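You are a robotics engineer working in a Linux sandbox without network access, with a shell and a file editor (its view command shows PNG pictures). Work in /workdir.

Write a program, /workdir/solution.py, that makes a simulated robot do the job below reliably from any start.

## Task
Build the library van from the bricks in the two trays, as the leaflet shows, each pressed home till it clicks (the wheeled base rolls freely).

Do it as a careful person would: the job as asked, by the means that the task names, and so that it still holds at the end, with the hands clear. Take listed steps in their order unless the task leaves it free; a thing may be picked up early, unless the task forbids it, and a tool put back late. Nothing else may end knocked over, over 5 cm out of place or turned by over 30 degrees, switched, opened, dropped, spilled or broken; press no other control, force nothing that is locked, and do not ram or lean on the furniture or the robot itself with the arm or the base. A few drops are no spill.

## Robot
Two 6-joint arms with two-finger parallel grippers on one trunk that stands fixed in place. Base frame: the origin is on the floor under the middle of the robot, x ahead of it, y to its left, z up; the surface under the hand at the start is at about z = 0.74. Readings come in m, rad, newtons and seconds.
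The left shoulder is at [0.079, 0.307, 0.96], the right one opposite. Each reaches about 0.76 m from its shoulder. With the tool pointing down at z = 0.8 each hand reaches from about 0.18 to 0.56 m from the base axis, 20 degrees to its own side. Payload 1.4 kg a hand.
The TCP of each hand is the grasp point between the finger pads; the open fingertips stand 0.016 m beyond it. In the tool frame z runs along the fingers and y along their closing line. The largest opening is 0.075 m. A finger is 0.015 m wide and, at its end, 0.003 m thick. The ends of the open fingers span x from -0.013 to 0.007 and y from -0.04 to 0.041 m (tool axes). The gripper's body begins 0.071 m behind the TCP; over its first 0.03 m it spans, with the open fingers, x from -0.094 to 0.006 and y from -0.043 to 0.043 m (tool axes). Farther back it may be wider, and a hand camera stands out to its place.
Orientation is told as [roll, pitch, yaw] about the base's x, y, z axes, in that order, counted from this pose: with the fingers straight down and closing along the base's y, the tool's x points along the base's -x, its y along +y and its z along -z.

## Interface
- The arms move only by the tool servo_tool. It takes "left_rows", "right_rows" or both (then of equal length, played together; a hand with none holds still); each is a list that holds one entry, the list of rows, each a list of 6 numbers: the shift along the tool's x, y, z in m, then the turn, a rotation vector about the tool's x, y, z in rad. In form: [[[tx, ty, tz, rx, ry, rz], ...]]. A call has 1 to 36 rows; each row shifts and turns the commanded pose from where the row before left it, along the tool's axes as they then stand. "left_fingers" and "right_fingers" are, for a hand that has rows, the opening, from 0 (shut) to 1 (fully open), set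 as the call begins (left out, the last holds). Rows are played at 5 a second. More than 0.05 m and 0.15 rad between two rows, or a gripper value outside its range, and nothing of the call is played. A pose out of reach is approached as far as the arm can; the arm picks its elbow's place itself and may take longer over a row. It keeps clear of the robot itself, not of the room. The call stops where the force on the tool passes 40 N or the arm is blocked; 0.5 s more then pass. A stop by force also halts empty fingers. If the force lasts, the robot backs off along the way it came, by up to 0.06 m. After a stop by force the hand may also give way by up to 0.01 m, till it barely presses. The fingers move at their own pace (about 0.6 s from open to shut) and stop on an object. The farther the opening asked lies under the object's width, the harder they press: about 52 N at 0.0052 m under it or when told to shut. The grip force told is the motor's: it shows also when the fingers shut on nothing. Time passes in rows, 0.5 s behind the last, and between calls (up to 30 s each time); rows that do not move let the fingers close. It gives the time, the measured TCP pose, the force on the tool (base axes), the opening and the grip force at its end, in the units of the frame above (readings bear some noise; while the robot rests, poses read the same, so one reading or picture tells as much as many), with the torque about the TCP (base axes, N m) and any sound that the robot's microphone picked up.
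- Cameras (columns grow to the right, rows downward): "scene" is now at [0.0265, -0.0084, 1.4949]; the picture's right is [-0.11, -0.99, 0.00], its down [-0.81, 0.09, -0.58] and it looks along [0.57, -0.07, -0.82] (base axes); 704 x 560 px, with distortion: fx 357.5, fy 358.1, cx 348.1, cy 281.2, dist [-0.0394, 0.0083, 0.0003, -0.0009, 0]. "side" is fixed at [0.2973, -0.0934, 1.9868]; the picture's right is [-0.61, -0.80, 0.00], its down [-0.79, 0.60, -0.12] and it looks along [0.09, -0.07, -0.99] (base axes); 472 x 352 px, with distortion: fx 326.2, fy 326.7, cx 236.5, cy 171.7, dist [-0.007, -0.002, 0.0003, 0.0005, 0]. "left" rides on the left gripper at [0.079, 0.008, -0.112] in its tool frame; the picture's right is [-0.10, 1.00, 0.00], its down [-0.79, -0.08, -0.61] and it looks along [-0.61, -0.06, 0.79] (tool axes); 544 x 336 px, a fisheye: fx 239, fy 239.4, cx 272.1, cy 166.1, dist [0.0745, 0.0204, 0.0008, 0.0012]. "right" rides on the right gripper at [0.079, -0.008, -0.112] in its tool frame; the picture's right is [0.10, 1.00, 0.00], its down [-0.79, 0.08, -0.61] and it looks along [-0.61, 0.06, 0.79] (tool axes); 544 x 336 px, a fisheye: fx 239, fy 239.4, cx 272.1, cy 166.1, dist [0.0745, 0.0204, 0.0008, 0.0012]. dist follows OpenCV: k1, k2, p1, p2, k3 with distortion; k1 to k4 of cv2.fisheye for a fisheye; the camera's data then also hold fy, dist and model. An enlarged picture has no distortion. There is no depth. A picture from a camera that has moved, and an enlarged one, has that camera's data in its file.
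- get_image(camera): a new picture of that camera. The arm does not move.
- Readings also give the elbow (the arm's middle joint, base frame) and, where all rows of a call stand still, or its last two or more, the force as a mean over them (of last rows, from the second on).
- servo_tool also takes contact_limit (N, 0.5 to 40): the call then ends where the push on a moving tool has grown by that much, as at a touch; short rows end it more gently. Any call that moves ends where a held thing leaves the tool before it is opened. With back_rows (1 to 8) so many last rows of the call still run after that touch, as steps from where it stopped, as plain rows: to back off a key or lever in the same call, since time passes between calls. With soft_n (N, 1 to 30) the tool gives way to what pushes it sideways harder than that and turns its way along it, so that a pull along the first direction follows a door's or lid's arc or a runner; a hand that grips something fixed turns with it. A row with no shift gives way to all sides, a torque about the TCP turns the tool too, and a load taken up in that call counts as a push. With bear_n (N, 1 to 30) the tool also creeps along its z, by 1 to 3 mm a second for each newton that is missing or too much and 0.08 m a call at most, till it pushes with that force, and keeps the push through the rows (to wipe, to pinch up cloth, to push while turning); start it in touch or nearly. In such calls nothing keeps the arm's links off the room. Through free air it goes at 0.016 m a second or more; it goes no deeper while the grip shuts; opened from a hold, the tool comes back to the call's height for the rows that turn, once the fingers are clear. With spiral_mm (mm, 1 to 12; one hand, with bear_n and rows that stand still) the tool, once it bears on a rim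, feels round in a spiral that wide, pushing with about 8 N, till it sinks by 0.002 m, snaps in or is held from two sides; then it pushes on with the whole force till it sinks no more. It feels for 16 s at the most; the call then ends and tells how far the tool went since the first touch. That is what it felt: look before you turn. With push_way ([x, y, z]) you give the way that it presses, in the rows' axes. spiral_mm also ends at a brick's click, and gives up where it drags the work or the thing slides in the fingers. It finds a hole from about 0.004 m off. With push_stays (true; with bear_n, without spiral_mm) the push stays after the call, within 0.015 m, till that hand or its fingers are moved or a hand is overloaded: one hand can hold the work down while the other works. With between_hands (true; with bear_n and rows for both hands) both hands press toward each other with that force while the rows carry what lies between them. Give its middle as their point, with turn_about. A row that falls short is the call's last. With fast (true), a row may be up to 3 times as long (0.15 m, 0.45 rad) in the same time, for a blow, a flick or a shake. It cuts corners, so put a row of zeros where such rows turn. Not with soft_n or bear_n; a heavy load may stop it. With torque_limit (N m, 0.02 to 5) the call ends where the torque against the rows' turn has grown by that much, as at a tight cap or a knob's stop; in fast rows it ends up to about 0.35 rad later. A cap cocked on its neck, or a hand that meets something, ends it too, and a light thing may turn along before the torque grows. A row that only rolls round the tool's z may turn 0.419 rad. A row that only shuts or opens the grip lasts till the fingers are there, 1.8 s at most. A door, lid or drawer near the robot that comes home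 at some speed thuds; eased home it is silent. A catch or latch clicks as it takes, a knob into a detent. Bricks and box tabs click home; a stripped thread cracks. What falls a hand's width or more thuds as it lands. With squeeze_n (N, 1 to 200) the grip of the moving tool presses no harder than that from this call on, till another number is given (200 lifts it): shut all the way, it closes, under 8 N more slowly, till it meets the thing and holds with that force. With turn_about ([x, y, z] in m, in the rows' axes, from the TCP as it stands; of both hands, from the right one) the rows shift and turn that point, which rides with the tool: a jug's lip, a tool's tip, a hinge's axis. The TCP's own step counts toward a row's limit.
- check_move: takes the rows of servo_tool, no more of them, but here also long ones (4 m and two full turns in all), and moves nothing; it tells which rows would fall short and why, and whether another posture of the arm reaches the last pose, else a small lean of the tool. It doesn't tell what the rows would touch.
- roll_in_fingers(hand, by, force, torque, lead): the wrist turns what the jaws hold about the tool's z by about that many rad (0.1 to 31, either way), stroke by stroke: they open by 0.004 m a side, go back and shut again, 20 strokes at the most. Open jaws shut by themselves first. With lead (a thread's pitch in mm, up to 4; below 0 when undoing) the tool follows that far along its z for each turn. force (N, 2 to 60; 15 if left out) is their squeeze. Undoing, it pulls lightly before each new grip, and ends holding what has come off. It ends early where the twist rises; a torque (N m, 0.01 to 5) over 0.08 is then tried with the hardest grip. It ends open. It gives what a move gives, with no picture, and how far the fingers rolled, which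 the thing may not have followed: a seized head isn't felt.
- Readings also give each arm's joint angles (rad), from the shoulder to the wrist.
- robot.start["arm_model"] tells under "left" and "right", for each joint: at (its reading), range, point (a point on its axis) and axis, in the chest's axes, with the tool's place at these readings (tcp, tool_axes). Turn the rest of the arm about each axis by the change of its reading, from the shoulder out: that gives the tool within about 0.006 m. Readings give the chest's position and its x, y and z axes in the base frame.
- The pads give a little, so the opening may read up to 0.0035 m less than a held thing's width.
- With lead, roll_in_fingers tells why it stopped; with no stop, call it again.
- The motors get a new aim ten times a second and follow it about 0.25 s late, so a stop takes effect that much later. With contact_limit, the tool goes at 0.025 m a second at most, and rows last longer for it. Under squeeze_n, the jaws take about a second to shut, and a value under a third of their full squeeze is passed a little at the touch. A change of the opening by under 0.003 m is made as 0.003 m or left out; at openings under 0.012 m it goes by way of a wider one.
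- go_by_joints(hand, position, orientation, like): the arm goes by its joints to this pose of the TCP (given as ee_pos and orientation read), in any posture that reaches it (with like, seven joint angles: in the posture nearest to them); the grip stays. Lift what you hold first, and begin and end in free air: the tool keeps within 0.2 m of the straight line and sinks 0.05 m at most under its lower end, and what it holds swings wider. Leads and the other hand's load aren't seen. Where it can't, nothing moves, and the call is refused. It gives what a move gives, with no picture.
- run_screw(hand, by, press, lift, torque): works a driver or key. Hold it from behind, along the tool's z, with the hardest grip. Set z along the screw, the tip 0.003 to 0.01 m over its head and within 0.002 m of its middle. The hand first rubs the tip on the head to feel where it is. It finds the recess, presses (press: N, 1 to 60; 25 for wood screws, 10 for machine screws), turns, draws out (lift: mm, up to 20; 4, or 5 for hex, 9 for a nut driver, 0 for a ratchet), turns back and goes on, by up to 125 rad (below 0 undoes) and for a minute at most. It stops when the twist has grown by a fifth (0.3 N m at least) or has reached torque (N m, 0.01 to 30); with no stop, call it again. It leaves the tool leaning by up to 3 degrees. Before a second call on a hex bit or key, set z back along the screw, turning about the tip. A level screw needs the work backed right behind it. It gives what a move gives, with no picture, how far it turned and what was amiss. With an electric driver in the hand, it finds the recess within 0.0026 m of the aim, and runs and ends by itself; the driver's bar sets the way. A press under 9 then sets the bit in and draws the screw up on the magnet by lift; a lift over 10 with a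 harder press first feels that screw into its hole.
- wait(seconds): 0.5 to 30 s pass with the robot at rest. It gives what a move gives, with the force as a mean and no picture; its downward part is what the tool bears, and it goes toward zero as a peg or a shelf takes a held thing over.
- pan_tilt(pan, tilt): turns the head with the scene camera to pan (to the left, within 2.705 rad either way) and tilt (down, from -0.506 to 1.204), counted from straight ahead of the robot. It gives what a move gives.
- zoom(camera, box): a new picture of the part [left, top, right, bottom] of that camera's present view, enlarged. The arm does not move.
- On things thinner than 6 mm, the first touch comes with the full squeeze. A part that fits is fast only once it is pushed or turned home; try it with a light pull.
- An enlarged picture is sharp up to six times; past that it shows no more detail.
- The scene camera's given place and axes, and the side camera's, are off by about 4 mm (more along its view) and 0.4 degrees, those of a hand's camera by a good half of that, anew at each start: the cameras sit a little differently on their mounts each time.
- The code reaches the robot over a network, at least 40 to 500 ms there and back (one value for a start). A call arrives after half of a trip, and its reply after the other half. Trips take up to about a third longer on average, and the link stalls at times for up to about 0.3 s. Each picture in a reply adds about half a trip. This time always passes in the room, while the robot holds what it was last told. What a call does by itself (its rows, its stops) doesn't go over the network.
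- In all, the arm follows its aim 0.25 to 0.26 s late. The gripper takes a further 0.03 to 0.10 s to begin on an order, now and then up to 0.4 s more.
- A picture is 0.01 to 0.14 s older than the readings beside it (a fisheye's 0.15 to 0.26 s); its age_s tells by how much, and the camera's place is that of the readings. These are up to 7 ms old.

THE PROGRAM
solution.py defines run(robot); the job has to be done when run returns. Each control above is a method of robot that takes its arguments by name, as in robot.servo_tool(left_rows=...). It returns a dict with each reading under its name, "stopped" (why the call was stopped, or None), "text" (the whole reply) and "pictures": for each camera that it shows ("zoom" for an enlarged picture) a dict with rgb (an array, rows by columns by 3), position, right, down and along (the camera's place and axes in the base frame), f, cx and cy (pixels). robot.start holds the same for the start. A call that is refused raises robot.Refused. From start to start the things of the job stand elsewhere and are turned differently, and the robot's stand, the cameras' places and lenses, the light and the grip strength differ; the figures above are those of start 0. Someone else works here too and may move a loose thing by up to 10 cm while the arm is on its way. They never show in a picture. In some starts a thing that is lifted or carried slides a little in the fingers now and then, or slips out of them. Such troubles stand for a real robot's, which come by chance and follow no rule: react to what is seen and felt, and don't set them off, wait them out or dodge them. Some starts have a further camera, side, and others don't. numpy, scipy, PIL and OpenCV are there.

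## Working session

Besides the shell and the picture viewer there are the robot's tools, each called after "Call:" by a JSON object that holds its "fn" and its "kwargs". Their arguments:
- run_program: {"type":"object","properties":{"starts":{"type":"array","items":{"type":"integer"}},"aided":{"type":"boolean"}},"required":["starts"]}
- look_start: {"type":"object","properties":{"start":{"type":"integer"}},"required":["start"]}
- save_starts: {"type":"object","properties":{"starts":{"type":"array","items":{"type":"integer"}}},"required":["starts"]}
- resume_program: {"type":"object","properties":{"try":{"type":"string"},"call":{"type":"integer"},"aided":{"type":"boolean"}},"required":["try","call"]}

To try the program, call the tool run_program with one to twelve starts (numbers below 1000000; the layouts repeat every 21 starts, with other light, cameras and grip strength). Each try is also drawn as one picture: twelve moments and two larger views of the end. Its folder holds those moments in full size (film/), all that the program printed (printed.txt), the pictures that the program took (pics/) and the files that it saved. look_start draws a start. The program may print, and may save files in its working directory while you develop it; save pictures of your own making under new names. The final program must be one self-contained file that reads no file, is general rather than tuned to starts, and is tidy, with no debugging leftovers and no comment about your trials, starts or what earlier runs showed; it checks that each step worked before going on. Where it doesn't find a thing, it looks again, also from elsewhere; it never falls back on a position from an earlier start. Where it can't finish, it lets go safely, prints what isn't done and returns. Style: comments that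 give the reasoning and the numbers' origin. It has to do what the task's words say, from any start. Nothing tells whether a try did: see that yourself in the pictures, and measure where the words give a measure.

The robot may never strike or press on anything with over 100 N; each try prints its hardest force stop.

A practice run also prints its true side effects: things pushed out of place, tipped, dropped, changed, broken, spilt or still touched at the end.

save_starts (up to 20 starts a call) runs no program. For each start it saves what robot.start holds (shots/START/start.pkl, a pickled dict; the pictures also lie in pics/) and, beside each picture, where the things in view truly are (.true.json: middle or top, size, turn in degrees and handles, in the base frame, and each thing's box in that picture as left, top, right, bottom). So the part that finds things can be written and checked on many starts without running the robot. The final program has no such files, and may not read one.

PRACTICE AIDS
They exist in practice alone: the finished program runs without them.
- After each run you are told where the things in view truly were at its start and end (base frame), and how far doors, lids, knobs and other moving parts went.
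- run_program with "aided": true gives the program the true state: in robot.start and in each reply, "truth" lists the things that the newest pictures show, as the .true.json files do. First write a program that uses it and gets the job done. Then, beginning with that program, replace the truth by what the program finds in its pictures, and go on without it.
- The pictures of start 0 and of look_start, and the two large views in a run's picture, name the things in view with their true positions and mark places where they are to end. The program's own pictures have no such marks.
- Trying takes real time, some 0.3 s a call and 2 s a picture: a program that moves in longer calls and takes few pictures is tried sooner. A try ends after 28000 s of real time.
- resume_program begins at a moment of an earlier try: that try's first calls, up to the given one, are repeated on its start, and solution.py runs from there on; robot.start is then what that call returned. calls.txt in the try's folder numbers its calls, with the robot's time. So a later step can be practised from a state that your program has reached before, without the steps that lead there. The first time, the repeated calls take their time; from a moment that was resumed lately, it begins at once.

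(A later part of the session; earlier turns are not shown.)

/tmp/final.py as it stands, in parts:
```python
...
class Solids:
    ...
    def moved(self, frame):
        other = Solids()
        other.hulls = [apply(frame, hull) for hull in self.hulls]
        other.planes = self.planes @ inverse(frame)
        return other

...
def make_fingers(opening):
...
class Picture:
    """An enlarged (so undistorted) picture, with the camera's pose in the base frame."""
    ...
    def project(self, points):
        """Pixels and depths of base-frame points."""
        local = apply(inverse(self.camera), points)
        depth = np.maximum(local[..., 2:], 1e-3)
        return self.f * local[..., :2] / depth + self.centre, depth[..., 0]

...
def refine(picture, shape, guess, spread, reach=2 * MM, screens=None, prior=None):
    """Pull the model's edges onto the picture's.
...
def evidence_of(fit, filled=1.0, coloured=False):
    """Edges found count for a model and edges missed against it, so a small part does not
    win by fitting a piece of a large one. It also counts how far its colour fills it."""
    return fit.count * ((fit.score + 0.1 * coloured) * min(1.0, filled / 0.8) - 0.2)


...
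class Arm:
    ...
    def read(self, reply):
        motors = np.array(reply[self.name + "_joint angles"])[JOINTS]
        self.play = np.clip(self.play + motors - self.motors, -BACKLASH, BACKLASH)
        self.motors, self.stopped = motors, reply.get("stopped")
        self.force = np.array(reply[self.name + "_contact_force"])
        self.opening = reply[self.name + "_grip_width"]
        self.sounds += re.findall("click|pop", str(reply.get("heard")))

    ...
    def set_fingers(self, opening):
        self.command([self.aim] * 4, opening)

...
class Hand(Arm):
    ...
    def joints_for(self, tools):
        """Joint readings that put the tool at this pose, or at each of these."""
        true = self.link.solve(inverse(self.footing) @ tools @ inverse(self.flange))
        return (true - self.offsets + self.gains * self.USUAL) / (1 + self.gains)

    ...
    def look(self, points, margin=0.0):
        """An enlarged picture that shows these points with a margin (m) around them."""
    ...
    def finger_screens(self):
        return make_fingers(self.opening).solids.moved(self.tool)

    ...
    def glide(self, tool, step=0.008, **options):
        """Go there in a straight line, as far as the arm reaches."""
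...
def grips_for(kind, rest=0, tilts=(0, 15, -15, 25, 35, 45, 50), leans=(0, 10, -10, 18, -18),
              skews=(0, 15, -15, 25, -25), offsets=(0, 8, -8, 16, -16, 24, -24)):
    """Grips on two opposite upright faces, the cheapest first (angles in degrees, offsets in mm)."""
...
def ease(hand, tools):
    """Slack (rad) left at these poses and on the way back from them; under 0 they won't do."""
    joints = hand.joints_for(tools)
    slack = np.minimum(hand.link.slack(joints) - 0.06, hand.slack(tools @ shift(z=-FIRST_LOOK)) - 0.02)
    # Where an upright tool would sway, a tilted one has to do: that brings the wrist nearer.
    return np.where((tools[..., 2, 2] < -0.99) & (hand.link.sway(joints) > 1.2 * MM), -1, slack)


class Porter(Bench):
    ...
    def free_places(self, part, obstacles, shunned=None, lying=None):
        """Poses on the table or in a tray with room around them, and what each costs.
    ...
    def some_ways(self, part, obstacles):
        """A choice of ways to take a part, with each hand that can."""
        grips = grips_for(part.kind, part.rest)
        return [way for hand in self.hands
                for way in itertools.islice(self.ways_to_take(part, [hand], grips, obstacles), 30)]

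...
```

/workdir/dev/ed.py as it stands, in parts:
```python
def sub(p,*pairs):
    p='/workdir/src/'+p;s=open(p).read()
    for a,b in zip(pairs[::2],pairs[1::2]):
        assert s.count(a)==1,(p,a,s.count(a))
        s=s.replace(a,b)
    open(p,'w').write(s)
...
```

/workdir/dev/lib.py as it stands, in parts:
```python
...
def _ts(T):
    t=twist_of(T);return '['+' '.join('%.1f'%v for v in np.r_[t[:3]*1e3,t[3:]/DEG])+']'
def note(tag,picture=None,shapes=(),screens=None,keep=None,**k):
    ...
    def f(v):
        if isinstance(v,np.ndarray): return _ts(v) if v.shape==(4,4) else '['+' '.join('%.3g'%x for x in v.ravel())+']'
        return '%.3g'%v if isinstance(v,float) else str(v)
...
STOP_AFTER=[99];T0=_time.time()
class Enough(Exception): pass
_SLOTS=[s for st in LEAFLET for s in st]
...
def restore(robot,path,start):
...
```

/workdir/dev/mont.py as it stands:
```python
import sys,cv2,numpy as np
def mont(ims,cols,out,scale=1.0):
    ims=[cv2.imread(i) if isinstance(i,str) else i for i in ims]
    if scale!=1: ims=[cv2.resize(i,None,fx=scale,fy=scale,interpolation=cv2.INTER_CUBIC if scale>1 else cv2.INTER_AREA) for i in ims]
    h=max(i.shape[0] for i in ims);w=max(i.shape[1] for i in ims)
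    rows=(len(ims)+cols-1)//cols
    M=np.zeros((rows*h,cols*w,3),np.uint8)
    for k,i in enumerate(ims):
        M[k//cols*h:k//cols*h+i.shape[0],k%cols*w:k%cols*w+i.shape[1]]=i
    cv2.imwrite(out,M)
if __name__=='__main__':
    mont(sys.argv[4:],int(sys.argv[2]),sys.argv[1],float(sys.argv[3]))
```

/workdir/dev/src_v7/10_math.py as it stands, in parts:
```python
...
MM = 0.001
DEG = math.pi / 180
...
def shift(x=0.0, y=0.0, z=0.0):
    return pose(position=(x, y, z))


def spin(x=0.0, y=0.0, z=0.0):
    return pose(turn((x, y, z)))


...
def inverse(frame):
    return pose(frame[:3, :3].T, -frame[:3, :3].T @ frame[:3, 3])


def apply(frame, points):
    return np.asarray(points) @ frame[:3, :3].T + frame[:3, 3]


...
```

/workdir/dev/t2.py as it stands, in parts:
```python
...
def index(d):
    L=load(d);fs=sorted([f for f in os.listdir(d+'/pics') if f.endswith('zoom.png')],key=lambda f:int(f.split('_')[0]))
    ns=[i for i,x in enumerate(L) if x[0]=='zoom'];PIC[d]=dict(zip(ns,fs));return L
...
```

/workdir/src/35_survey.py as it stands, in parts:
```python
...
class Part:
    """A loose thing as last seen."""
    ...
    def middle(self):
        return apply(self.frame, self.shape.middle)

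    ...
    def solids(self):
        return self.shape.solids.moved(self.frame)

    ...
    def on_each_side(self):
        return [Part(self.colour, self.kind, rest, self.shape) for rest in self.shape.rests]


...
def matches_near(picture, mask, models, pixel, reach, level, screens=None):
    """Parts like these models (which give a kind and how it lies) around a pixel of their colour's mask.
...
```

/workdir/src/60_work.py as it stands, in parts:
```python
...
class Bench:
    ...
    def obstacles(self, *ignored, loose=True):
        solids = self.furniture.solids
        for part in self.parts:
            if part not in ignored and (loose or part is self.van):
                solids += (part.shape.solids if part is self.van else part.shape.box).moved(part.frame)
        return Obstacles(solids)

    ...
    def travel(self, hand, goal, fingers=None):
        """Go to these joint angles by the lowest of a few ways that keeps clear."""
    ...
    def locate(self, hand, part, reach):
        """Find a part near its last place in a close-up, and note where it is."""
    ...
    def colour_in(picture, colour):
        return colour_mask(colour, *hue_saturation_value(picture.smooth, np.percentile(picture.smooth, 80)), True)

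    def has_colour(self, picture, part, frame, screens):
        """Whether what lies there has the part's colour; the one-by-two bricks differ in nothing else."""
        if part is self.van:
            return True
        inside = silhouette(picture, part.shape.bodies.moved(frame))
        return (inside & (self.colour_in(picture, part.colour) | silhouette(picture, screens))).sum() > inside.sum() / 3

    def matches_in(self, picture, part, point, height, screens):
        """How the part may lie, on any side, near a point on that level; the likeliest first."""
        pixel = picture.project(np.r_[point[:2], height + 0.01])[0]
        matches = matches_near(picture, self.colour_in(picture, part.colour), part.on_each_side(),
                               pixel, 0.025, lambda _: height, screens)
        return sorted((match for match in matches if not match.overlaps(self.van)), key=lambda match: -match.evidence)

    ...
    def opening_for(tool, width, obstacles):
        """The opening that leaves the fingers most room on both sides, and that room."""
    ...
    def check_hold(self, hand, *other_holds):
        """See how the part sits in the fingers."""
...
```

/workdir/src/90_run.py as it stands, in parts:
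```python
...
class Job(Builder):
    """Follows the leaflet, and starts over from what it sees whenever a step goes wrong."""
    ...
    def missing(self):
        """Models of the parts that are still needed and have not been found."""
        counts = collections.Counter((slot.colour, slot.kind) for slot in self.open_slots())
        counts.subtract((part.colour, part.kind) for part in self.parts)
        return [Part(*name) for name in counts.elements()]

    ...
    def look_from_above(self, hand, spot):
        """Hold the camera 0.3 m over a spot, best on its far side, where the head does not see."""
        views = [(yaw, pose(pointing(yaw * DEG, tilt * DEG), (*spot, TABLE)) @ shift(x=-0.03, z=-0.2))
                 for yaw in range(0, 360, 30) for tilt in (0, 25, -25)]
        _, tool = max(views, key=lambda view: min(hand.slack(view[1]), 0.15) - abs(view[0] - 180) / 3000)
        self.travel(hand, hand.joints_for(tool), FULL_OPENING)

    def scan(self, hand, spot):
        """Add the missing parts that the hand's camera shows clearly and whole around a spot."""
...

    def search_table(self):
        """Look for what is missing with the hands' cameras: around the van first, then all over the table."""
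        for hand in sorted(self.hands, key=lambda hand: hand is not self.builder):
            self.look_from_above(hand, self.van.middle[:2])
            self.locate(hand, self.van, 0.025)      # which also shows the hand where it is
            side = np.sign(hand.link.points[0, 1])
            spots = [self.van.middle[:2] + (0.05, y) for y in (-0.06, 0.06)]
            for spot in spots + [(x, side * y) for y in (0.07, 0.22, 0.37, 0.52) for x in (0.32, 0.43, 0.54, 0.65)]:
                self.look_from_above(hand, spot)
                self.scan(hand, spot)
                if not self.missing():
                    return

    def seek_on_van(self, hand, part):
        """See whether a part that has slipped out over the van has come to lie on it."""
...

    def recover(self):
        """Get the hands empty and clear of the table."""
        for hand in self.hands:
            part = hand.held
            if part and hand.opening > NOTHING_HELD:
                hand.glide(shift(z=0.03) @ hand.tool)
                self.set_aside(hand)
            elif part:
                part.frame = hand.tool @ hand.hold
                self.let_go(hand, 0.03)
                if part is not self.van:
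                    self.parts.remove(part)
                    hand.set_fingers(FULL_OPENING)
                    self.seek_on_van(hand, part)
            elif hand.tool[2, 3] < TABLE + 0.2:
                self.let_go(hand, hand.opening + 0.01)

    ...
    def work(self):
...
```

```bash
cd /workdir && cat src/50_plan.py; grep -n "def \|^class " src/20_shapes.py; sed -n '/def set_on/,/def joined/p' src/20_shapes.py
```

```text
# ---------------------------------------------------------------------------
# Grips and free ways
# ---------------------------------------------------------------------------

def finger_points():
    sections = finger_sections(0, 1)
    return np.unique(np.vstack([face_points((a[i - 1], a[i], b[i], b[i - 1]), spacing * MM)
                                for a, b, spacing in zip(sections, sections[1:], (3.5, 5, 10, 14))
                                for i in range(4)]).round(5), axis=0)


FINGER_POINTS = finger_points()
HOUSING_POINTS = np.vstack([box_points(box, 0.016) for box in HOUSING])


def gripper_points(opening):
    finger = FINGER_POINTS + (0, opening / 2, 0)
    return np.vstack([finger, finger * (1, -1, 1), HOUSING_POINTS])


class Obstacles:
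    """What the gripper must not touch, apart from the level it stands over."""

    def __init__(self, solids):
        self.solids = solids
        self.lows = np.array([hull.min(0) for hull in solids.hulls]).reshape(-1, 3)
        self.highs = np.array([hull.max(0) for hull in solids.hulls]).reshape(-1, 3)

    def distance(self, points, far=0.03):
        """Each point's distance from the nearest obstacle, up to `far`."""
        nearest = np.full(len(points), far)
        for index in np.flatnonzero(((self.lows < points.max(0) + far) & (self.highs > points.min(0) - far)).all(1)):
            planes = self.solids.planes[index]
            nearest = np.minimum(nearest, (planes[:, :3] @ points.T + planes[:, 3:]).max(0))
        return nearest

    def room(self, tool, opening, level=TABLE):
        """The gripper's clearance. Its far end counts as nearer: a slight tilt moves that most."""
        local = gripper_points(opening)
        points = apply(tool, local)
        allowance = np.clip(-local[:, 2], 0, 0.08) * 0.05
        above = np.where(local[:, 2] < 0, points[:, 2] - level, np.inf)
        return float((np.minimum(self.distance(points), above) - allowance).min())


def pointing(yaw, tilt=0.0, lean=0.0):
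    """The tool's axes. At yaw 0 it closes along y and has its camera toward -x;
    tilt swings the fingers toward +x, lean toward +y."""
    return turn((0, 0, yaw)) @ turn((lean, 0, 0)) @ turn((0, -tilt, 0)) @ FINGERS_DOWN


def squared(hold, shape):
    """A part's pose in the tool's axes once the pads have pressed it flat and into their middle.

    Their lever is too short to tip a part that is four studs wide.
    """
    axis = np.abs(hold[1, :3]).argmax()
    if axis < 2 and shape.high[axis] > 1.75 * PITCH and abs(hold[1, 2]) > math.sin(6 * DEG):
        return hold
    rotation = turn_onto(hold[:3, axis] * np.sign(hold[1, axis]), (0, 1, 0))
    pivot = np.array([0, 0, FINGERTIP - 5 * MM])
    hold = shift(*pivot) @ pose(rotation) @ shift(*-pivot) @ hold
    return shift(y=-apply(hold, shape.middle)[1]) @ hold


class Grip:
    """A way to take a part: the tool's pose in the part's frame, and the width between the pads."""

    def __init__(self, tool, width, cost):
        self.tool, self.width, self.cost = tool, width, cost


def pad_field(kind, axis):
    """Corners of the box whose faces the pads can take when they close along that axis of a part."""
    shape = SHAPES[kind]
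    body = np.vstack(shape.bodies.hulls[:1] if kind == "base" else shape.bodies.hulls)
    if kind.startswith("slope"):    # by its toe, or by the high part of its sides
        return np.minimum(body, (1, 1, TOE_HEIGHT) if axis == 0 else (PITCH / 2, 1, 1))
    return body


@functools.lru_cache(maxsize=None)
def grips_for(kind, rest=0, tilts=(0, 15, -15, 25, 35, 45, 50), leans=(0, 10, -10, 18, -18),
              skews=(0, 15, -15, 25, -25), offsets=(0, 8, -8, 16, -16, 24, -24)):
    """Grips on two opposite upright faces, the cheapest first (angles in degrees, offsets in mm)."""
    shape, grips = SHAPES[kind], []
    lying = shape.set_on(0, shape.rests[rest])
    for quarter in range(0, 360, 15 if kind == "round 1x1" and abs(lying[2, 2]) > 0.9 else 90):
        facing = spin(z=quarter * DEG) @ lying      # now the pads close along y
        if abs(facing[1, 2]) > 0.01:
            continue
        axis = np.abs(facing[1, :2]).argmax()
        field = apply(facing, pad_field(kind, axis))
        (length, width, tall), top, middle = np.ptp(field, axis=0), field[:, 2].max(), field.min(0) + field.max(0)
        facing = shift(*-middle[:2] / 2) @ facing
        for tilt, lean, skew, offset in itertools.product(tilts, leans, skews, offsets):
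            cost = abs(tilt) / 30 + abs(lean) / 5 + abs(skew) / 7 + abs(offset) / 15
            cost += 2 * (kind.startswith("slope") and axis == 0)
            tilt, lean, skew, offset = tilt * DEG, lean * DEG, skew * DEG, offset * MM
            span = width / math.cos(skew) + min(length, 0.025) * abs(math.tan(skew))
            span = span * math.cos(lean) + min(tall, 0.015) * abs(math.sin(lean))
            if span > 0.0665 or abs(offset) > max(0, length / 2 - 4.5 * MM) or skew and kind == "round 1x1":
                continue
            # The tips go 9 mm down a brick's faces, which keeps them well over the studs
            # that it is set among; beside a plate they go down to what it lies on.
            lowest = FINGER_FRONT * abs(math.sin(tilt)) + (span / 2 + 8 * MM) * abs(math.sin(lean))
            depth = (18 if kind.startswith("window") and not rest else 13 if kind == "base" else 9) * MM
            rise = width / 2 * abs(math.tan(lean))      # of the upper finger over the middle
            height = max(lowest, top - depth - rise)
            if top - height - rise * math.cos(lean) < (6 if lean else 2) * MM:
                continue
            # The pad's middle lies behind the tip, and a little away from the camera.
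            under = min(top - height, depth)
            tip = (offset + under * (0.5 * math.tan(tilt) - 0.08),
                   (top - height - min(tall, under) / 2) * math.tan(lean), height)
            tool = inverse(facing) @ pose(pointing(skew, tilt, lean), tip) @ shift(z=-FINGERTIP)
            grips.append(Grip(tool, span, cost))
    return sorted(grips, key=lambda grip: grip.cost)


def upright_grips(kind):
    return grips_for(kind, 0, (0,), (0,), (0,), (0, 2.5, -2.5, 8, -8))


def rolling_grips(part):
    """The steeply tilted grips from which the tool, tilting the other way, brings the part's top upward."""
    grips = grips_for(part.kind, part.rest, (45, 40, 50, 35, -35, -40, -45), (0,), (0,))
    return [grip for grip in grips if rolled(part, grip, 90)[2, 2] > part.frame[2, 2] + 0.5]


def rolled(part, grip, angle):
    """The part's pose once the tool has swung that far (degrees) about its closing line, past the upright."""
    tool = part.frame @ grip.tool
    return tool @ spin(y=-np.sign(tool[2, 0]) * angle * DEG) @ inverse(grip.tool)
23:def half_spaces(corners):
29:def box_corners(low, high):
33:def face_points(corners, spacing):
41:def box_points(corners, spacing):
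46:class Solids:
49:    def __init__(self, hulls=()):
55:    def moved(self, frame):
61:    def __add__(self, more):
69:    def distance(self, points):
75:    def hide(self, points, eye, grow=-0.15 * MM):
88:def line(start, end):
97:def ring(centre, radius, axis=2, count=16):
105:def prism(profile, low, high):
113:def rectangle(half, bottom, top):
117:def rests(*tips):
125:class Shape:
128:    def __init__(self, hulls, edges, studs=(), barrels=(), sides=ANY_SIDE[:1], hollow=()):
143:    def joined(self, other, frame):
152:    def rest_at(self, frame):
156:    def set_on(self, height, frame):
160:    def settled(self, height, frame):
165:    def seen_from(self, eye):
176:def stud_grid(columns, rows, height):
181:def half_width(studs):
185:def underside(columns, rows):
194:def make_brick(columns, rows, height):
199:def make_slope(rows):
208:def make_window(columns):
219:def make_round():
226:def make_base():
252:def symmetries(kind):
262:class Slot:
266:    def __init__(self, colour, kind, u, v, level, yaw):
270:    def __str__(self):
288:def studs_under(slot):
    def set_on(self, height, frame):
        """The pose raised or lowered till the lowest corner is at that height."""
        return shift(z=height - apply(frame, self.corners)[:, 2].min()) @ frame

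    def settled(self, height, frame):
        """The pose, near this one, in which the shape lies flat on that level."""
        up = frame[:3, :3] @ self.rests[self.rest_at(frame)][2, :3]
        return self.set_on(height, pose(turn_onto(up, (0, 0, 1)) @ frame[:3, :3], frame[:3, 3]))

    def seen_from(self, eye):
        """The edge points, with the cylinders' outlines, that show from there."""
        edges = [self.edges] + (self.hollow if unit(eye)[2] < -0.25 else [])    # edge-on, the underside shows nothing
        for start, end, radius in self.barrels:
            side = np.cross(end - start, eye - start)
            side *= radius / (np.linalg.norm(side) + 1e-12)
            edges += [line(start + s, end + s) for s in (side, -side)]
        edges = np.vstack(edges)
        return edges[~self.solids.hide(edges[:, :3], eye)]


def stud_grid(columns, rows, height):
    return [((i - (columns - 1) / 2) * PITCH, (j - (rows - 1) / 2) * PITCH, height)
            for i in range(columns) for j in range(rows)]


def half_width(studs):
    return studs * PITCH / 2 - SIDE_GAP


def underside(columns, rows):
    """The inner edges of the walls, and of the pins or tubes that stand between the studs' places."""
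    x, y = half_width(columns) - WALL, half_width(rows) - WALL
    corners = [(-x, -y, 0), (x, -y, 0), (x, y, 0), (-x, y, 0)]
    return [line(corners[i - 1], corners[i]) for i in range(4)] + [
        ring(np.array(at), radius, count=12) for at in stud_grid(columns - 1, max(1, rows - 1), 0)
        for radius in ((PIN_RADIUS,) if rows == 1 else (TUBE_RADIUS, STUD_RADIUS))]


def make_brick(columns, rows, height):
    hull, edges = prism(rectangle(half_width(columns), 0, height), -half_width(rows), half_width(rows))
    return Shape([hull], [edges], stud_grid(columns, rows, height), (), ANY_SIDE, underside(columns, rows))


def make_slope(rows):
    half, height = half_width(2), BRICK_HEIGHT
    profile = [(-half, 0), (half, 0), (half, TOE_HEIGHT), (0, height), (-half, height)]
    hull, edges = prism(profile, -half_width(rows), half_width(rows))
    # It can't stand on its toe; upside down it lies on that and on its studs.
    sides = rests((90, 0), (-90, 0), (0, -90), (0, 138.5))
    return Shape([hull], [edges], stud_grid(2, rows, height)[:rows], (), sides, underside(2, rows))


def make_window(columns):
    half, depth, height = half_width(columns), half_width(1), 2 * BRICK_HEIGHT
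    inner, sill, lintel = half - WINDOW_POST, WINDOW_BAR, height - WINDOW_BAR
    bars = [box_corners((a, -depth, c), (b, depth, d)) for a, b, c, d in (
        (-half, half, 0, sill), (-half, half, lintel, height),
        (-half, -inner, 0, height), (inner, half, 0, height))]
    edges = [prism(profile, -depth, depth)[1]
             for profile in (rectangle(half, 0, height), rectangle(inner, sill, lintel))]
    return Shape(bars, edges, stud_grid(columns, 1, height), (), ANY_SIDE, underside(columns, 1))


def make_round():
    ends = np.array([(0, 0, 0), (0, 0, BRICK_HEIGHT)])
    hull = np.vstack([ring(end, ROUND_RADIUS, count=12)[:, :3] for end in ends])
    rims = [ring(end, ROUND_RADIUS, count=24) for end in ends]
    return Shape([hull], rims, ends[1:], [(*ends, ROUND_RADIUS)], ANY_SIDE, [ring(ends[0], STUD_RADIUS)])


def make_base():
    deck, deck_edges = prism(rectangle(half_width(8), DECK_BOTTOM, DECK_TOP), -half_width(4), half_width(4))
    keel, keel_edges = prism(rectangle(KEEL[0], KEEL[2], DECK_BOTTOM), -KEEL[1], KEEL[1])
    hulls, edges, barrels = [deck, keel], [deck_edges, keel_edges[keel_edges[:, 2] < DECK_BOTTOM - MM]], []
    for x, side in itertools.product((-AXLE, AXLE), (-1, 1)):
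        ends = np.array([(x, side * y, AXLE_HEIGHT) for y in WHEEL_FACES])
        hulls.append(np.vstack([ring(end, WHEEL_RADIUS, 1, 14)[:, :3] for end in ends]))
        edges += [ring(end, WHEEL_RADIUS, 1, 32) for end in ends] + [ring(ends[1], HUB_RADIUS, 1, 20)]
        barrels.append((*ends, WHEEL_RADIUS))
    return Shape(hulls, edges, stud_grid(8, 4, DECK_TOP), barrels)


SHAPES = {
    "base": make_base(),
    "brick 2x4": make_brick(4, 2, BRICK_HEIGHT),
    "brick 1x2": make_brick(2, 1, BRICK_HEIGHT),
    "plate 2x4": make_brick(4, 2, PLATE_HEIGHT),
    "plate 3x4": make_brick(4, 3, PLATE_HEIGHT),
    "slope 2x4": make_slope(4),
    "slope 2x2": make_slope(2),
    "window 1x2": make_window(2),
    "window 1x4": make_window(4),
    "round 1x1": make_round(),
}


def symmetries(kind):
    """The turns about its upright axis that leave a part as it is."""
    step = 15 if kind == "round 1x1" else 360 if kind.startswith("slope") else 180
    return [spin(z=angle * DEG) for angle in range(0, 360, step)]


# ---------------------------------------------------------------------------
# The leaflet
# ---------------------------------------------------------------------------

class Slot:
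    """A part's place on the base: in studs from its middle toward the front (u)
    and the left (v), in plates over the deck, and its yaw in degrees."""

    def __init__(self, colour, kind, u, v, level, yaw):
        self.colour, self.kind, self.u, self.v = colour, kind, u, v
        self.frame = flat(u * PITCH, v * PITCH, DECK_TOP + level * PLATE_HEIGHT, yaw * DEG)

    def __str__(self):
        return f"{self.colour} {self.kind} at ({self.u}, {self.v})"


# The steps as the leaflet on the table pictures them.
LEAFLET = [
    [Slot("teal", "brick 2x4", -2, v, 0, 0) for v in (-1, 1)],
    [Slot("teal", "brick 2x4", 1, 0, 0, 90), Slot("teal", "slope 2x4", 3, 0, 0, 0)],
    [Slot(colour, "brick 1x2", i - 2.5, 0, 3, 90) for i, colour in enumerate(("red", "yellow", "blue"))],
    [Slot(colour, "brick 1x2", i - 2.5, 0, 6, 90) for i, colour in enumerate(("green", "purple", "orange"))],
    [Slot("white", "window 1x2", 1, v, 3, 0) for v in (-1.5, 1.5)],
    [Slot("white", "window 1x4", u, 0, 3, 90) for u in (-3.5, 2.5)],
    [Slot("teal", "plate 2x4", -2, v, 9, 0) for v in (-1, 1)] + [Slot("white", "plate 3x4", 1.5, 0, 9, 90)],
    [Slot("yellow", "slope 2x2", -3, 0, 10, 0), Slot("yellow", "slope 2x2", -1, 0, 10, 180),
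     Slot("orange", "round 1x1", 1.5, -0.5, 10, 0)],
]


def studs_under(slot):
    """The studs that hold a part, in its own frame."""
    studs = [apply(other.frame, SHAPES[other.kind].studs) for step in LEAFLET for other in step]
    studs = apply(inverse(slot.frame), np.vstack(studs + [SHAPES["base"].studs]))
    return studs[(np.abs(studs) < (*SHAPES[slot.kind].high[:2], MM)).all(1)]
```

```bash
cd /workdir && cp -r src dev/src_v8 && cat dev/ed.py && cd dev && cat > e32.py <<'E'
from ed import *
sub('60_work','''        pixel = picture.project(np.r_[point[:2], height + 0.01])[0]
        matches = matches_near(picture, self.colour_in(picture, part.colour), part.on_each_side(),
                               pixel, 0.025, lambda _: height, screens)
''','''        pixel, models = picture.project(np.r_[point[:2], height + 0.01])[0], part.on_each_side()
        if height > TABLE + DECK_BOTTOM:    # on the van, with one edge on the studs, it may be tilted by 15 degrees
            models += [Part(part.colour, part.kind, spin(x * DEG, y * DEG) @ model.frame)
                       for model in models for x, y in ((15, 0), (-15, 0), (0, 15), (0, -15))]
        matches = matches_near(picture, self.colour_in(picture, part.colour), models,
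                               pixel, 0.025, lambda _: height, screens)
''')
s=open('../src/90_run.py').read()
a=s.index('    def search_table(self)');b=s.index('    def recover(self)')
s=s[:a]+'''    def seek_on_van(self, hand):
        """Add the missing parts that have come to lie on the van."""
        van = self.van
        self.look_from_above(hand, van.middle[:2])
        self.locate(hand, van, 0.025)       # which also shows the hand where it is
        picture = hand.look(apply(van.frame, van.shape.corners), 0.015)
        screens = hand.finger_screens() + van.shape.bodies.moved(shift(z=-2 * MM) @ van.frame)
        levels = np.unique(van.shape.studs[:, 2].round(4)) + van.frame[2, 3] + TOUCH / 2
        spots = apply(van.frame, [(u * PITCH, 0, 0) for u in (-3, 0, 3)])
        for part in self.missing():
            matches = sorted((match for spot, level in itertools.product(spots, levels)
                              for match in self.matches_in(picture, part, spot, level, screens)),
                             key=lambda match: -match.evidence)
            fits = [refine(picture, part.shape, match.frame, [0.01] * 3 + [0.1] * 3, 2 * MM, screens)
                    for match in matches[:12]]
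            note("SEEK", part=str(part), fits=[(round(evidence_of(f)), round(f.score, 2)) for f in fits], picture=picture,
                 shapes=[(part.shape, f.frame) for f in sorted(fits, key=evidence_of)[-1:]], keep=(picture.rgb, picture.f, picture.centre, van.frame, [_SLOTS.index(s) for s in self.mounted], hand.tool, hand.opening))
            fits = [fit for fit in fits if fit.score > 0.35 and self.has_colour(picture, part, fit.frame, screens)]
            if fits:
                part.frame = max(fits, key=evidence_of).frame
                self.parts.append(part)

    def search_table(self):
        """Look for what is missing with the hands' cameras: on and around the van first, then all over the table."""
        for hand in sorted(self.hands, key=lambda hand: hand is not self.builder):
            self.seek_on_van(hand)
            side = np.sign(hand.link.points[0, 1])
            spots = [self.van.middle[:2] + (0.05, y) for y in (-0.06, 0.06)]
            for spot in spots + [(x, side * y) for y in (0.07, 0.22, 0.37, 0.52) for x in (0.32, 0.43, 0.54, 0.65)]:
                if not self.missing():
                    return
                self.look_from_above(hand, spot)
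                self.scan(hand, spot)

'''+s[b:]
s=s.replace('''                    self.parts.remove(part)
                    hand.set_fingers(FULL_OPENING)
                    self.seek_on_van(hand, part)
''','''                    self.parts.remove(part)
                    if np.linalg.norm((part.middle - self.van.middle)[:2]) < 0.1:
                        self.seek_on_van(hand)
''')
open('../src/90_run.py','w').write(s)
E
python e32.py; cat > x3.py <<'E'
from lib import *
import lib
DROPS=[(0.030,0.003,0.2,0.010),(0.040,-0.006,0.9,0.02),(0.024,0.008,-0.5,0.03),(0.036,0.0,1.5,0.035)]
def go(job):
    # Recovery test: the next part is let fall over the van's studs, as if it had slipped.
    real=job.mount; drops=list(DROPS)
    def mount(slot):
        if not drops: return real(slot)
        x,y,yaw,h=drops.pop(0)
        hand,van=job.builder,job.van
        there=shift(x=x,y=y)@slot.frame@spin(z=yaw)
        above=van.frame@there@shift(z=van.shape.high[2]-slot.frame[2,3]+0.025)
        job.travel(hand,hand.joints_for(above@inverse(hand.hold)))
        job.check_hold(hand); job.locate(hand,van,0.012)
        hand.glide(van.frame@there@shift(z=h)@inverse(hand.hold))
        hand.set_fingers(hand.opening+0.012)
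        hand.glide(shift(z=0.03)@hand.tool)
        hand.set_fingers(0)
    Job.mount=lambda self,slot: mount(slot)
    STOP_AFTER[0]=len(job.mounted)+1
    def checkpoint(j):
        note('ck',cpu=int(lib._time.process_time()))
        if len(j.mounted)>=STOP_AFTER[0]: raise Enough()
    lib.checkpoint=checkpoint
    try: job.work()
    except Enough: pass
E
cd ..; python dev/gox.py x3 035_start144 360; python -c "
import sys; sys.path.insert(0,'dev')
import lib; print('ok')"; grep -n "def spin" -A4 src/10_math.py
```

```text
def sub(p,*pairs):
    p='/workdir/src/'+p;s=open(p).read()
    for a,b in zip(pairs[::2],pairs[1::2]):
        assert s.count(a)==1,(p,a,s.count(a))
        s=s.replace(a,b)
    open(p,'w').write(s)
def between(p,start,end,new):
    p='/workdir/src/'+p;s=open(p).read()
    assert s.count(start)==1,(p,start,s.count(start))
    i=s.index(start);j=len(s) if end is None else s.index(end,i+1)
    open(p,'w').write(s[:i]+new+s[j:])
ok
47:def spin(x=0.0, y=0.0, z=0.0):
48-    return pose(turn((x, y, z)))
49-
50-
51-def flat(x, y, z, yaw):Traceback (most recent call last):
  File "/workdir/dev/e32.py", line 2, in <module>
    sub('60_work','''        pixel = picture.project(np.r_[point[:2], height + 0.01])[0]
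    ~~~^^^^^^^^^^^^^^^^^^^^^^^^^^^^^^^^^^^^^^^^^^^^^^^^^^^^^^^^^^^^^^^^^^^^^^^^^^^^^^^^^
            matches = matches_near(picture, self.colour_in(picture, part.colour), part.on_each_side(),
            ^^^^^^^^^^^^^^^^^^^^^^^^^^^^^^^^^^^^^^^^^^^^^^^^^^^^^^^^^^^^^^^^^^^^^^^^^^^^^^^^^^^^^^^^^^
    ...<6 lines>...
                                   pixel, 0.025, lambda _: height, screens)
                                   ^^^^^^^^^^^^^^^^^^^^^^^^^^^^^^^^^^^^^^^^
    ''')
    ^^^^
  File "/workdir/dev/ed.py", line 2, in sub
    p='/workdir/src/'+p;s=open(p).read()
                          ~~~~^^^
FileNotFoundError: [Errno 2] No such file or directory: '/workdir/src/60_work'
```

```bash
cd /workdir/dev && sed -i "s/sub('60_work',/sub('60_work.py',/" e32.py && python e32.py && cd .. && python -c "
import sys; sys.path.insert(0,'dev')
import lib; print('ok')"; diff -r dev/src_v8 src | head -20
```

```text
ok
diff -r dev/src_v8/60_work.py src/60_work.py
142,143c142,146
<         pixel = picture.project(np.r_[point[:2], height + 0.01])[0]
<         matches = matches_near(picture, self.colour_in(picture, part.colour), part.on_each_side(),
---
>         pixel, models = picture.project(np.r_[point[:2], height + 0.01])[0], part.on_each_side()
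>         if height > TABLE + DECK_BOTTOM:    # on the van, with one edge on the studs, it may be tilted by 15 degrees
>             models += [Part(part.colour, part.kind, spin(x * DEG, y * DEG) @ model.frame)
>                        for model in models for x, y in ((15, 0), (-15, 0), (0, 15), (0, -15))]
>         matches = matches_near(picture, self.colour_in(picture, part.colour), models,
diff -r dev/src_v8/90_run.py src/90_run.py
70a71,92
>     def seek_on_van(self, hand):
>         """Add the missing parts that have come to lie on the van."""
>         van = self.van
>         self.look_from_above(hand, van.middle[:2])
>         self.locate(hand, van, 0.025)       # which also shows the hand where it is
>         picture = hand.look(apply(van.frame, van.shape.corners), 0.015)
>         screens = hand.finger_screens() + van.shape.bodies.moved(shift(z=-2 * MM) @ van.frame)
>         levels = np.unique(van.shape.studs[:, 2].round(4)) + van.frame[2, 3] + TOUCH / 2
```

Call:
{"fn": "resume_program", "kwargs": {"try": "035_start144", "call": 360}}

```text
start 144: the program ran to its end; ended at 1088 s after 67 calls; force stops 0; side effects: none; picture: runs/040_start144/film.png
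truly, at the start (base frame, m): black wheeled base middle [0.504, 0.009, 0.758], turned -73.0 degrees; teal two-by-four brick middle [0.477, -0.391, 0.758], turned -175.0 degrees; teal two-by-four brick middle [0.373, -0.088, 0.752], turned -139.0 degrees; teal two-by-four brick middle [0.4, 0.046, 0.752], turned -68.0 degrees; teal two-by-four sloped brick middle [0.285, -0.014, 0.752], turned -99.0 degrees; red one-by-two brick middle [0.619, 0.04, 0.752], turned 91.0 degrees; yellow one-by-two brick middle [0.333, 0.365, 0.758], turned -56.0 degrees; blue one-by-two brick middle [0.377, 0.155, 0.752], turned -127.0 degrees; green one-by-two brick middle [0.555, -0.336, 0.758], turned -135.0 degrees; purple one-by-two brick middle [0.425, -0.264, 0.758], turned -150.0 degrees; orange one-by-two brick middle [0.368, 0.255, 0.758], turned 17.0 degrees; white one-by-two window frame middle [0.656, -0.01, 0.761], turned 64.0 degrees; white one-by-two window frame middle [0.548, -0.4, 0.767], turned 87.0 degrees; white one-by-four window frame middle [0.565, -0.207, 0.767], turned -6.0 degrees; white one-by-four window frame middle [0.379, -0.03, 0.761], turned -1.0 degrees; teal two-by-four building plate middle [0.646, 0.542, 0.745], turned 147.0 degrees
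truly, at the end (base frame, m): black wheeled base middle [0.355, 0.118, 0.758], turned -121.0 degrees; teal two-by-four brick middle [0.363, 0.132, 0.784], turned -31.0 degrees; teal two-by-four brick middle [0.352, 0.083, 0.784], turned 59.0 degrees; teal two-by-four brick middle [0.325, 0.099, 0.784], turned 59.0 degrees; teal two-by-four sloped brick middle [0.38, 0.159, 0.784], turned 59.0 degrees; red one-by-two brick middle [0.335, 0.084, 0.803], turned 148.0 degrees; yellow one-by-two brick middle [0.353, 0.116, 0.805], turned -31.0 degrees; blue one-by-two brick middle [0.384, 0.314, 0.758], turned -105.0 degrees; green one-by-two brick middle [0.555, -0.336, 0.758], turned -135.0 degrees; purple one-by-two brick middle [0.425, -0.264, 0.758], turned -150.0 degrees; orange one-by-two brick middle [0.368, 0.255, 0.758], turned 17.0 degrees; white one-by-two window frame middle [0.656, -0.01, 0.761], turned 64.0 degrees; white one-by-two window frame middle [0.548, -0.4, 0.767], turned 87.0 degrees; white one-by-four window frame middle [0.565, -0.207, 0.767], turned -6.0 degrees; white one-by-four window frame middle [0.379, -0.03, 0.761], turned -1.0 degrees; teal two-by-four building plate middle [0.646, 0.542, 0.745], turned 147.0 degrees
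Starting the step anew: the yellow brick 1x2 is not in the fingers.
Starting the step anew: the yellow brick 1x2 cannot be moved out of the way.
Starting the step anew: the yellow brick 1x2 cannot be moved out of the way.
Starting the step anew: the yellow brick 1x2 cannot be moved out of the way.
Starting the step anew: the yellow brick 1x2 cannot be moved out of the way.
Starting the step anew: the yellow brick 1x2 cannot be moved out of the way.
Not done: the yellow brick 1x2 at (-1.5, 0) is not mounted.
Not done: the blue brick 1x2 at (-0.5, 0) is not mounted.
Not done: the green brick 1x2 at (-2.5, 0) is not mounted.
Not done: the purple brick 1x2 at (-1.5, 0) is not mounted.
Not done: the orange brick 1x2 at (-0.5, 0) is not mounted.
Not done: the white window 1x2 at (1, 1.5) is not mounted.
Not done: the white window 1x2 at (1, -1.5) is not mounted.
Not done: the white window 1x4 at (2.5, 0) is not mounted.
Not done: the white window 1x4 at (-3.5, 0) is not mounted.
Not done: the teal plate 2x4 at (-2, 1) is not mounted.
Not done: the teal plate 2x4 at (-2, -1) is not mounted.
Not done: the white plate 3x4 at (1.5, 0) is not mounted.
Not done: the yellow slope 2x2 at (-1, 0) is not mounted.
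Not done: the orange round 1x1 at (1.5, -0.5) is not mounted.
Not done: the yellow slope 2x2 at (-3, 0) is not mounted.
```

```bash
cd /workdir && sed -n 14,40p runs/040_start144/notes.txt | cut -c1-260; cd runs/040_start144/fits; ls | tr '\n' ' '; python /workdir/dev/mont.py /tmp/m.png 2 1.0 0381.jpg 0382.jpg
```

```text
375 ck cpu=3
377 travel hand=left route=1 room=26
380 locate hand=left part=black base score=0.473 miss=[0.6 -0.8 0.6 -0.5 -0.4 -0.4]
381 SEEK part=yellow brick 1x2 fits=[(25, 0.39), (25, 0.39), (21, 0.37), (16, 0.32), (11, 0.33), (11, 0.29), (7, 0.26), (14, 0.31), (9, 0.27), (39, 0.55), (12, 0.32), (9, 0.28)]
381 travel hand=left route=1 room=26
391 SURVEY missing=[] lying=[]
391 TROUBLE what=the yellow brick 1x2 cannot be moved out of the way
391 ck cpu=50
400 SURVEY missing=[] lying=[]
400 TROUBLE what=the yellow brick 1x2 cannot be moved out of the way
400 ck cpu=84
409 SURVEY missing=[] lying=[]
409 TROUBLE what=the yellow brick 1x2 cannot be moved out of the way
409 ck cpu=114
418 SURVEY missing=[] lying=[]
418 TROUBLE what=the yellow brick 1x2 cannot be moved out of the way
418 ck cpu=142
427 SURVEY missing=[] lying=[]
427 TROUBLE what=the yellow brick 1x2 cannot be moved out of the way
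0362.jpg 0364.jpg 0368.jpg 0370.jpg 0371.jpg 0380.jpg 0381.jpg 0391.jpg 0400.jpg 0409.jpg 0418.jpg 0427.jpg [ WARN:0@0.018] global loadsave.cpp:275 findDecoder imread_('0382.jpg'): can't open/read file: check file path/integrity
Traceback (most recent call last):
  File "/workdir/dev/mont.py", line 12, in <module>
    mont(sys.argv[4:],int(sys.argv[2]),sys.argv[1],float(sys.argv[3]))
    ~~~~^^^^^^^^^^^^^^^^^^^^^^^^^^^^^^^^^^^^^^^^^^^^^^^^^^^^^^^^^^^^^^
  File "/workdir/dev/mont.py", line 5, in mont
    h=max(i.shape[0] for i in ims);w=max(i.shape[1] for i in ims)
  File "/workdir/dev/mont.py", line 5, in <genexpr>
    h=max(i.shape[0] for i in ims);w=max(i.shape[1] for i in ims)
          ^^^^^^^
AttributeError: 'NoneType' object has no attribute 'shape'
```

View /tmp/m.png

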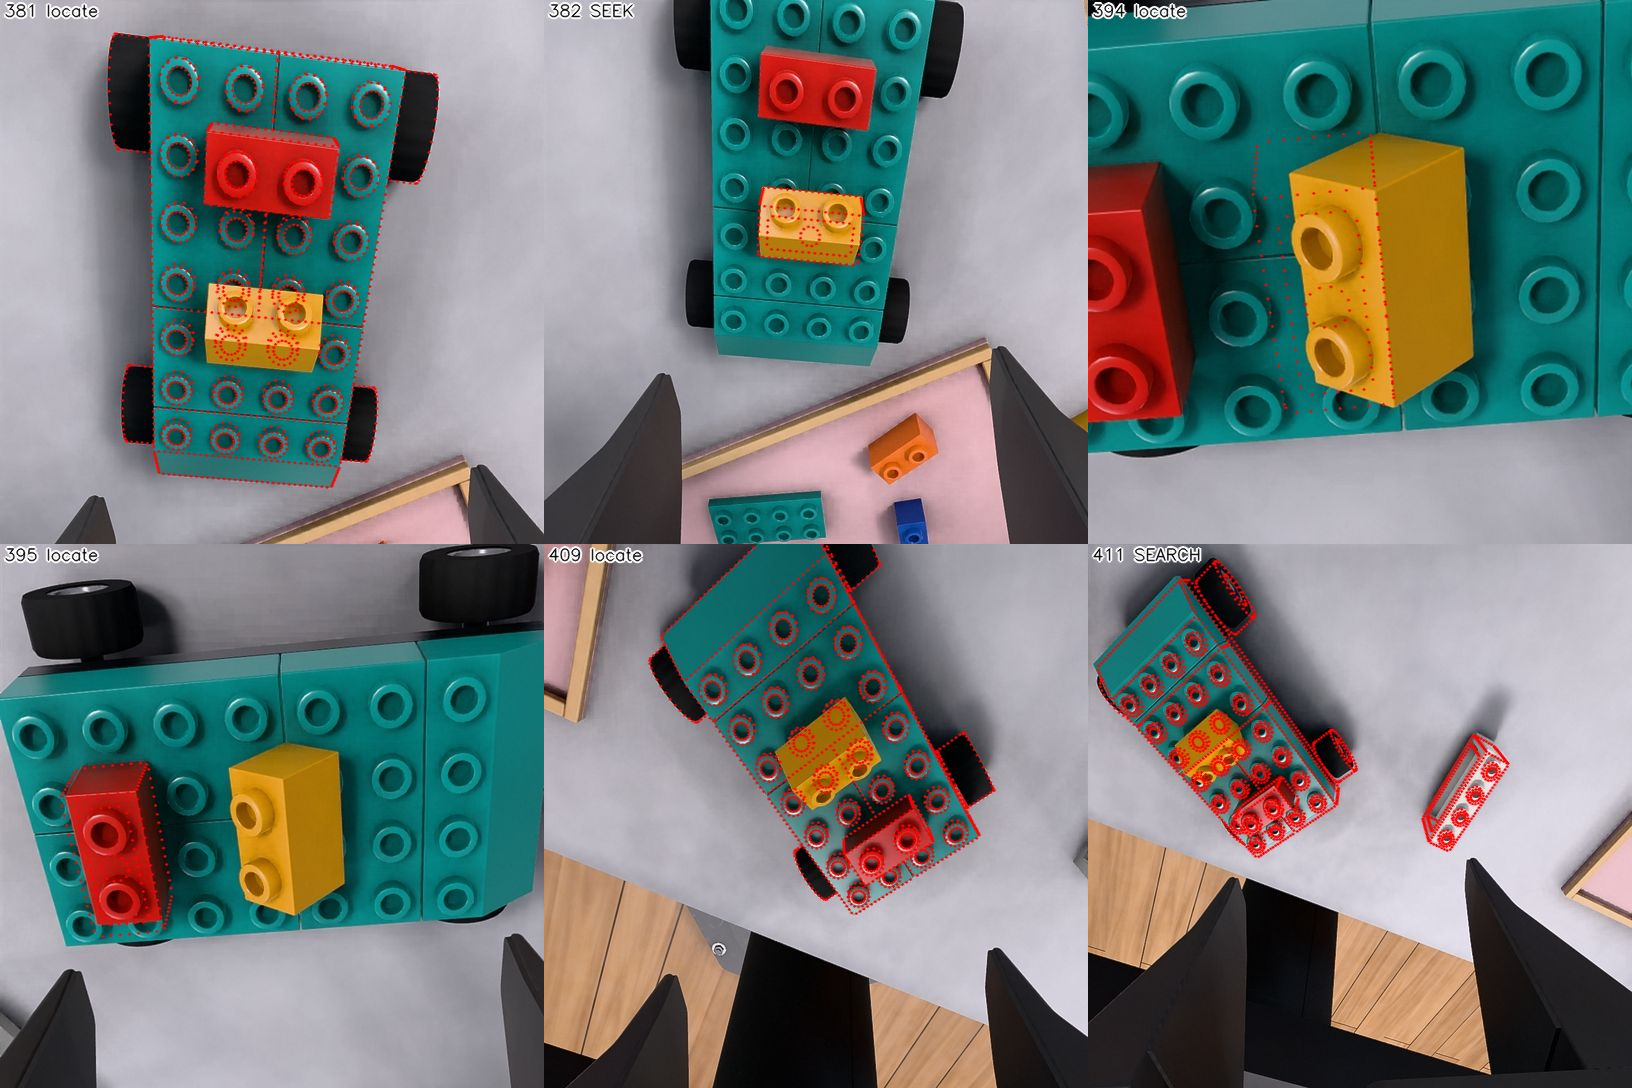

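```bash
cd /workdir && cat > dev/t40.py <<'E'
import sys; sys.path.insert(0,'/workdir/dev')
from lib import *
import lib,pickle,types
def load(p):
    out=[]
    with open(p,'rb') as f:
        while True:
            try: out.append(pickle.load(f))
            except EOFError: return out
class R: pass
def job_at(run,ck,start):
    r=R(); return restore(r,f'/workdir/runs/{run}/ck/{ck:04d}.pkl',start)
if __name__=='__main__':
    job=job_at('035_start144',360,144)
    k=[k for k in load('/workdir/runs/040_start144/keep.pkl') if k['tag']=='SEEK'][0]
    job.van.frame=k['keep'][3]
    part=[p for p in job.parts if str(p)=='yellow brick 1x2'][0]; part.frame=k['frames'][0]
    print(lib._ts(inverse(job.van.frame)@part.frame), part.rest, part.bottom, np.degrees(np.arccos(part.frame[2,2])))
    obs=job.obstacles(part)
    ways=job.some_ways(part,obs); print(len(ways))
    pl,c=job.free_places(part,obs,job.site[None,:3,3]); print(len(pl))
    for g in grips_for(part.kind,part.rest)[:16]:
        t=part.frame@g.tool
        print(round(g.cost,2),g.width,t[:3,2],ease(job.builder,t[None]),job.opening_for(t,g.width,obs))
E
python dev/t40.py; cd runs/040_start144/fits; python /workdir/dev/mont.py /tmp/m.png 2 1.0 0380.jpg 0381.jpg
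```

```text
[40.5 -15.2 34.4 0.8 -2.6 89.9] 0 0.773907863786061 2.403309795473866
0
14928
0.0 0.015600000000000001 [-0.013  0.04  -0.999] [-1.029] (np.float64(0.0216), -0.005334424079843414)
0.0 0.0316 [-0.013  0.04  -0.999] [0.562] (np.float64(0.0456), -0.005991821618328674)
0.0 0.015600000000000004 [-0.013  0.04  -0.999] [0.505] (np.float64(0.021600000000000005), -0.0053337374896632594)
0.0 0.0316 [-0.013  0.04  -0.999] [0.452] (np.float64(0.0456), -0.005982568013386924)
0.5 0.015600000000000001 [-0.235  0.171 -0.957] [-1.048] (np.float64(0.0216), -0.005861083564154934)
0.5 0.015600000000000001 [ 0.21  -0.093 -0.973] [-1.011] (np.float64(0.0216), -0.005758012258634537)
0.5 0.0316 [ 0.12   0.261 -0.958] [0.451] (np.float64(0.0456), -0.006258425157491199)
0.5 0.0316 [-0.144 -0.184 -0.972] [0.515] (np.float64(0.0456), -0.007664367837986408)
0.5 0.015600000000000004 [ 0.21  -0.093 -0.973] [0.36] (np.float64(0.021600000000000005), -0.005752340828547642)
0.5 0.015600000000000004 [-0.235  0.171 -0.957] [0.06] (np.float64(0.021600000000000005), -0.005770601414802179)
0.5 0.0316 [-0.144 -0.184 -0.972] [0.321] (np.float64(0.0456), -0.007248056374603351)
0.5 0.0316 [ 0.12   0.261 -0.958] [0.437] (np.float64(0.0456), -0.006504467582537088)
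0.53 0.015600000000000001 [-0.013  0.04  -0.999] [-1.026] (np.float64(0.0216), -0.00532194062202257)
0.53 0.015600000000000001 [-0.013  0.04  -0.999] [-1.031] (np.float64(0.0216), -0.005339292628393555)
0.53 0.015600000000000004 [-0.013  0.04  -0.999] [0.486] (np.float64(0.021600000000000005), -0.005338621642535679)
0.53 0.015600000000000004 [-0.013  0.04  -0.999] [0.488] (np.float64(0.021600000000000005), -0.005321254031842471)
```

View /tmp/m.png

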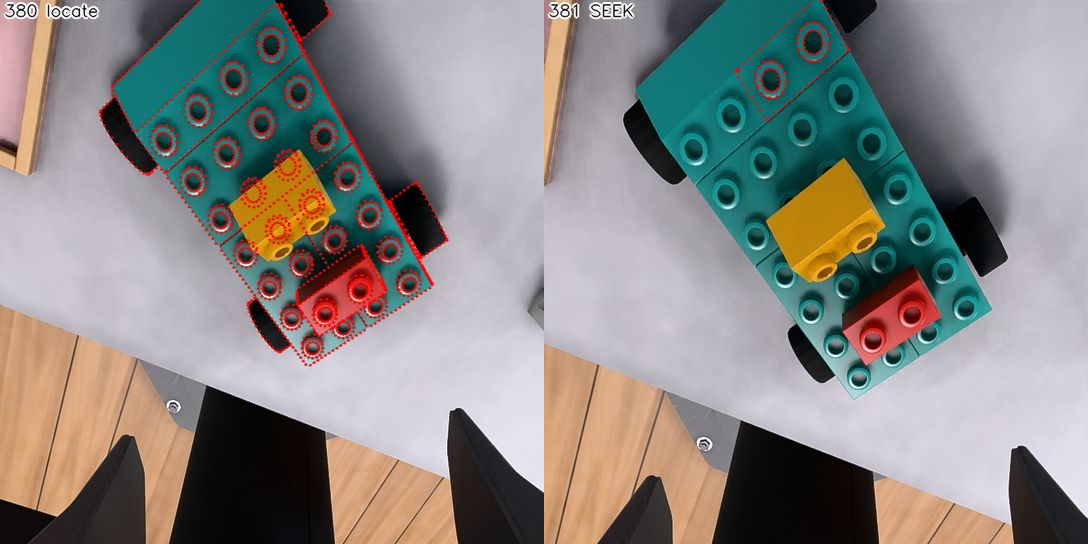

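```bash
cd /workdir && cat > dev/t41.py <<'E'
import sys; sys.path.insert(0,'/workdir/dev')
from t40 import *
import time
job=job_at('035_start144',360,144)
k=[k for k in load('/workdir/runs/040_start144/keep.pkl') if k['tag']=='SEEK'][0]
rgb,f,c,vf,mounted,tool,opening=k['keep']
van=job.van; van.frame=vf
picture=Picture(dict(rgb=rgb,f=f,cx=c[0],cy=c[1]),k['camera']); picture.level_spread=(5*MM,0.1)
screens=make_fingers(opening).solids.moved(tool)
levels = np.unique(van.shape.studs[:, 2].round(4)) + van.frame[2, 3] + TOUCH / 2
print(levels)
spots = apply(van.frame, [(u * PITCH, 0, 0) for u in (-3, 0, 3)])
for name in [('yellow','brick 1x2'),('teal','plate 2x4'),('white','window 1x2'),('orange','round 1x1')]:
    part=Part(*name);t=time.time()
    ms=sorted((m for s,l in itertools.product(spots,levels) for m in job.matches_in(picture,part,s,l,screens)),key=lambda m:-m.evidence)
    print(part,time.time()-t)
    for m in ms[:5]:
        fit=refine(picture,m.shape,m.frame,[0.01]*3+[0.1]*3,2*MM,screens)
        print('  ',round(m.evidence),m.rest,lib._ts(inverse(van.frame)@m.frame),round(fit.score,2),round(evidence_of(fit)))
E
python dev/t41.py
```

```text
[0.793 0.812]
yellow brick 1x2 8.063958168029785
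   22 5 [4.9 -0.6 78.2 -119.9 -119.9 7.5] 0.32 11
   21 5 [5.1 -1.2 80.1 124.1 126.1 -17.5] 0.3 10
   20 5 [5.1 -1.0 79.8 -119.0 -117.3 -5.3] 0.32 12
   20 5 [2.0 -0.5 78.3 -127.0 -126.3 -6.4] 0.28 9
   20 5 [2.0 -0.5 78.4 -126.9 -126.4 -6.4] 0.28 9
teal plate 2x4 18.89182472229004
   53 0 [31.9 -3.1 55.4 -8.3 9.3 89.2] 0.56 128
   52 0 [16.0 14.4 50.4 -3.9 1.1 -0.0] 0.34 57
   36 5 [48.5 -1.3 67.3 -122.5 -122.5 10.4] 0.19 -2
   34 0 [44.3 -15.6 52.6 3.8 18.7 -0.3] 0.4 46
   27 0 [16.8 -4.1 63.4 -5.5 7.7 90.0] 0.44 89
white window 1x2 10.38866925239563
   6 4 [68.1 30.5 78.3 78.9 -84.2 65.5] 0.33 5
   -2 5 [66.4 6.3 97.6 -120.1 -121.9 -21.9] 0.19 -1
   -7 3 [59.3 30.7 97.6 56.8 95.0 -37.0] 0.12 -7
   -8 2 [-40.0 -17.7 82.9 -87.0 13.0 12.3] 0.21 2
   -9 3 [-51.7 -23.7 98.0 0.6 106.8 -0.1] 0.26 4
orange round 1x1 3.2325828075408936
   -7 2 [-33.0 -17.4 80.5 -87.7 3.1 -2.8] 0.25 2
   -7 2 [-32.9 -17.4 80.6 -87.7 -8.5 -14.7] 0.24 2
   -7 2 [-25.3 -9.6 76.7 -57.4 -56.9 75.3] 0.28 3
   -7 4 [-25.3 -9.6 76.7 -0.3 -73.9 -0.9] 0.28 3
   -7 2 [-10.2 -4.9 61.9 -54.2 -59.6 79.9] 0.22 1
```

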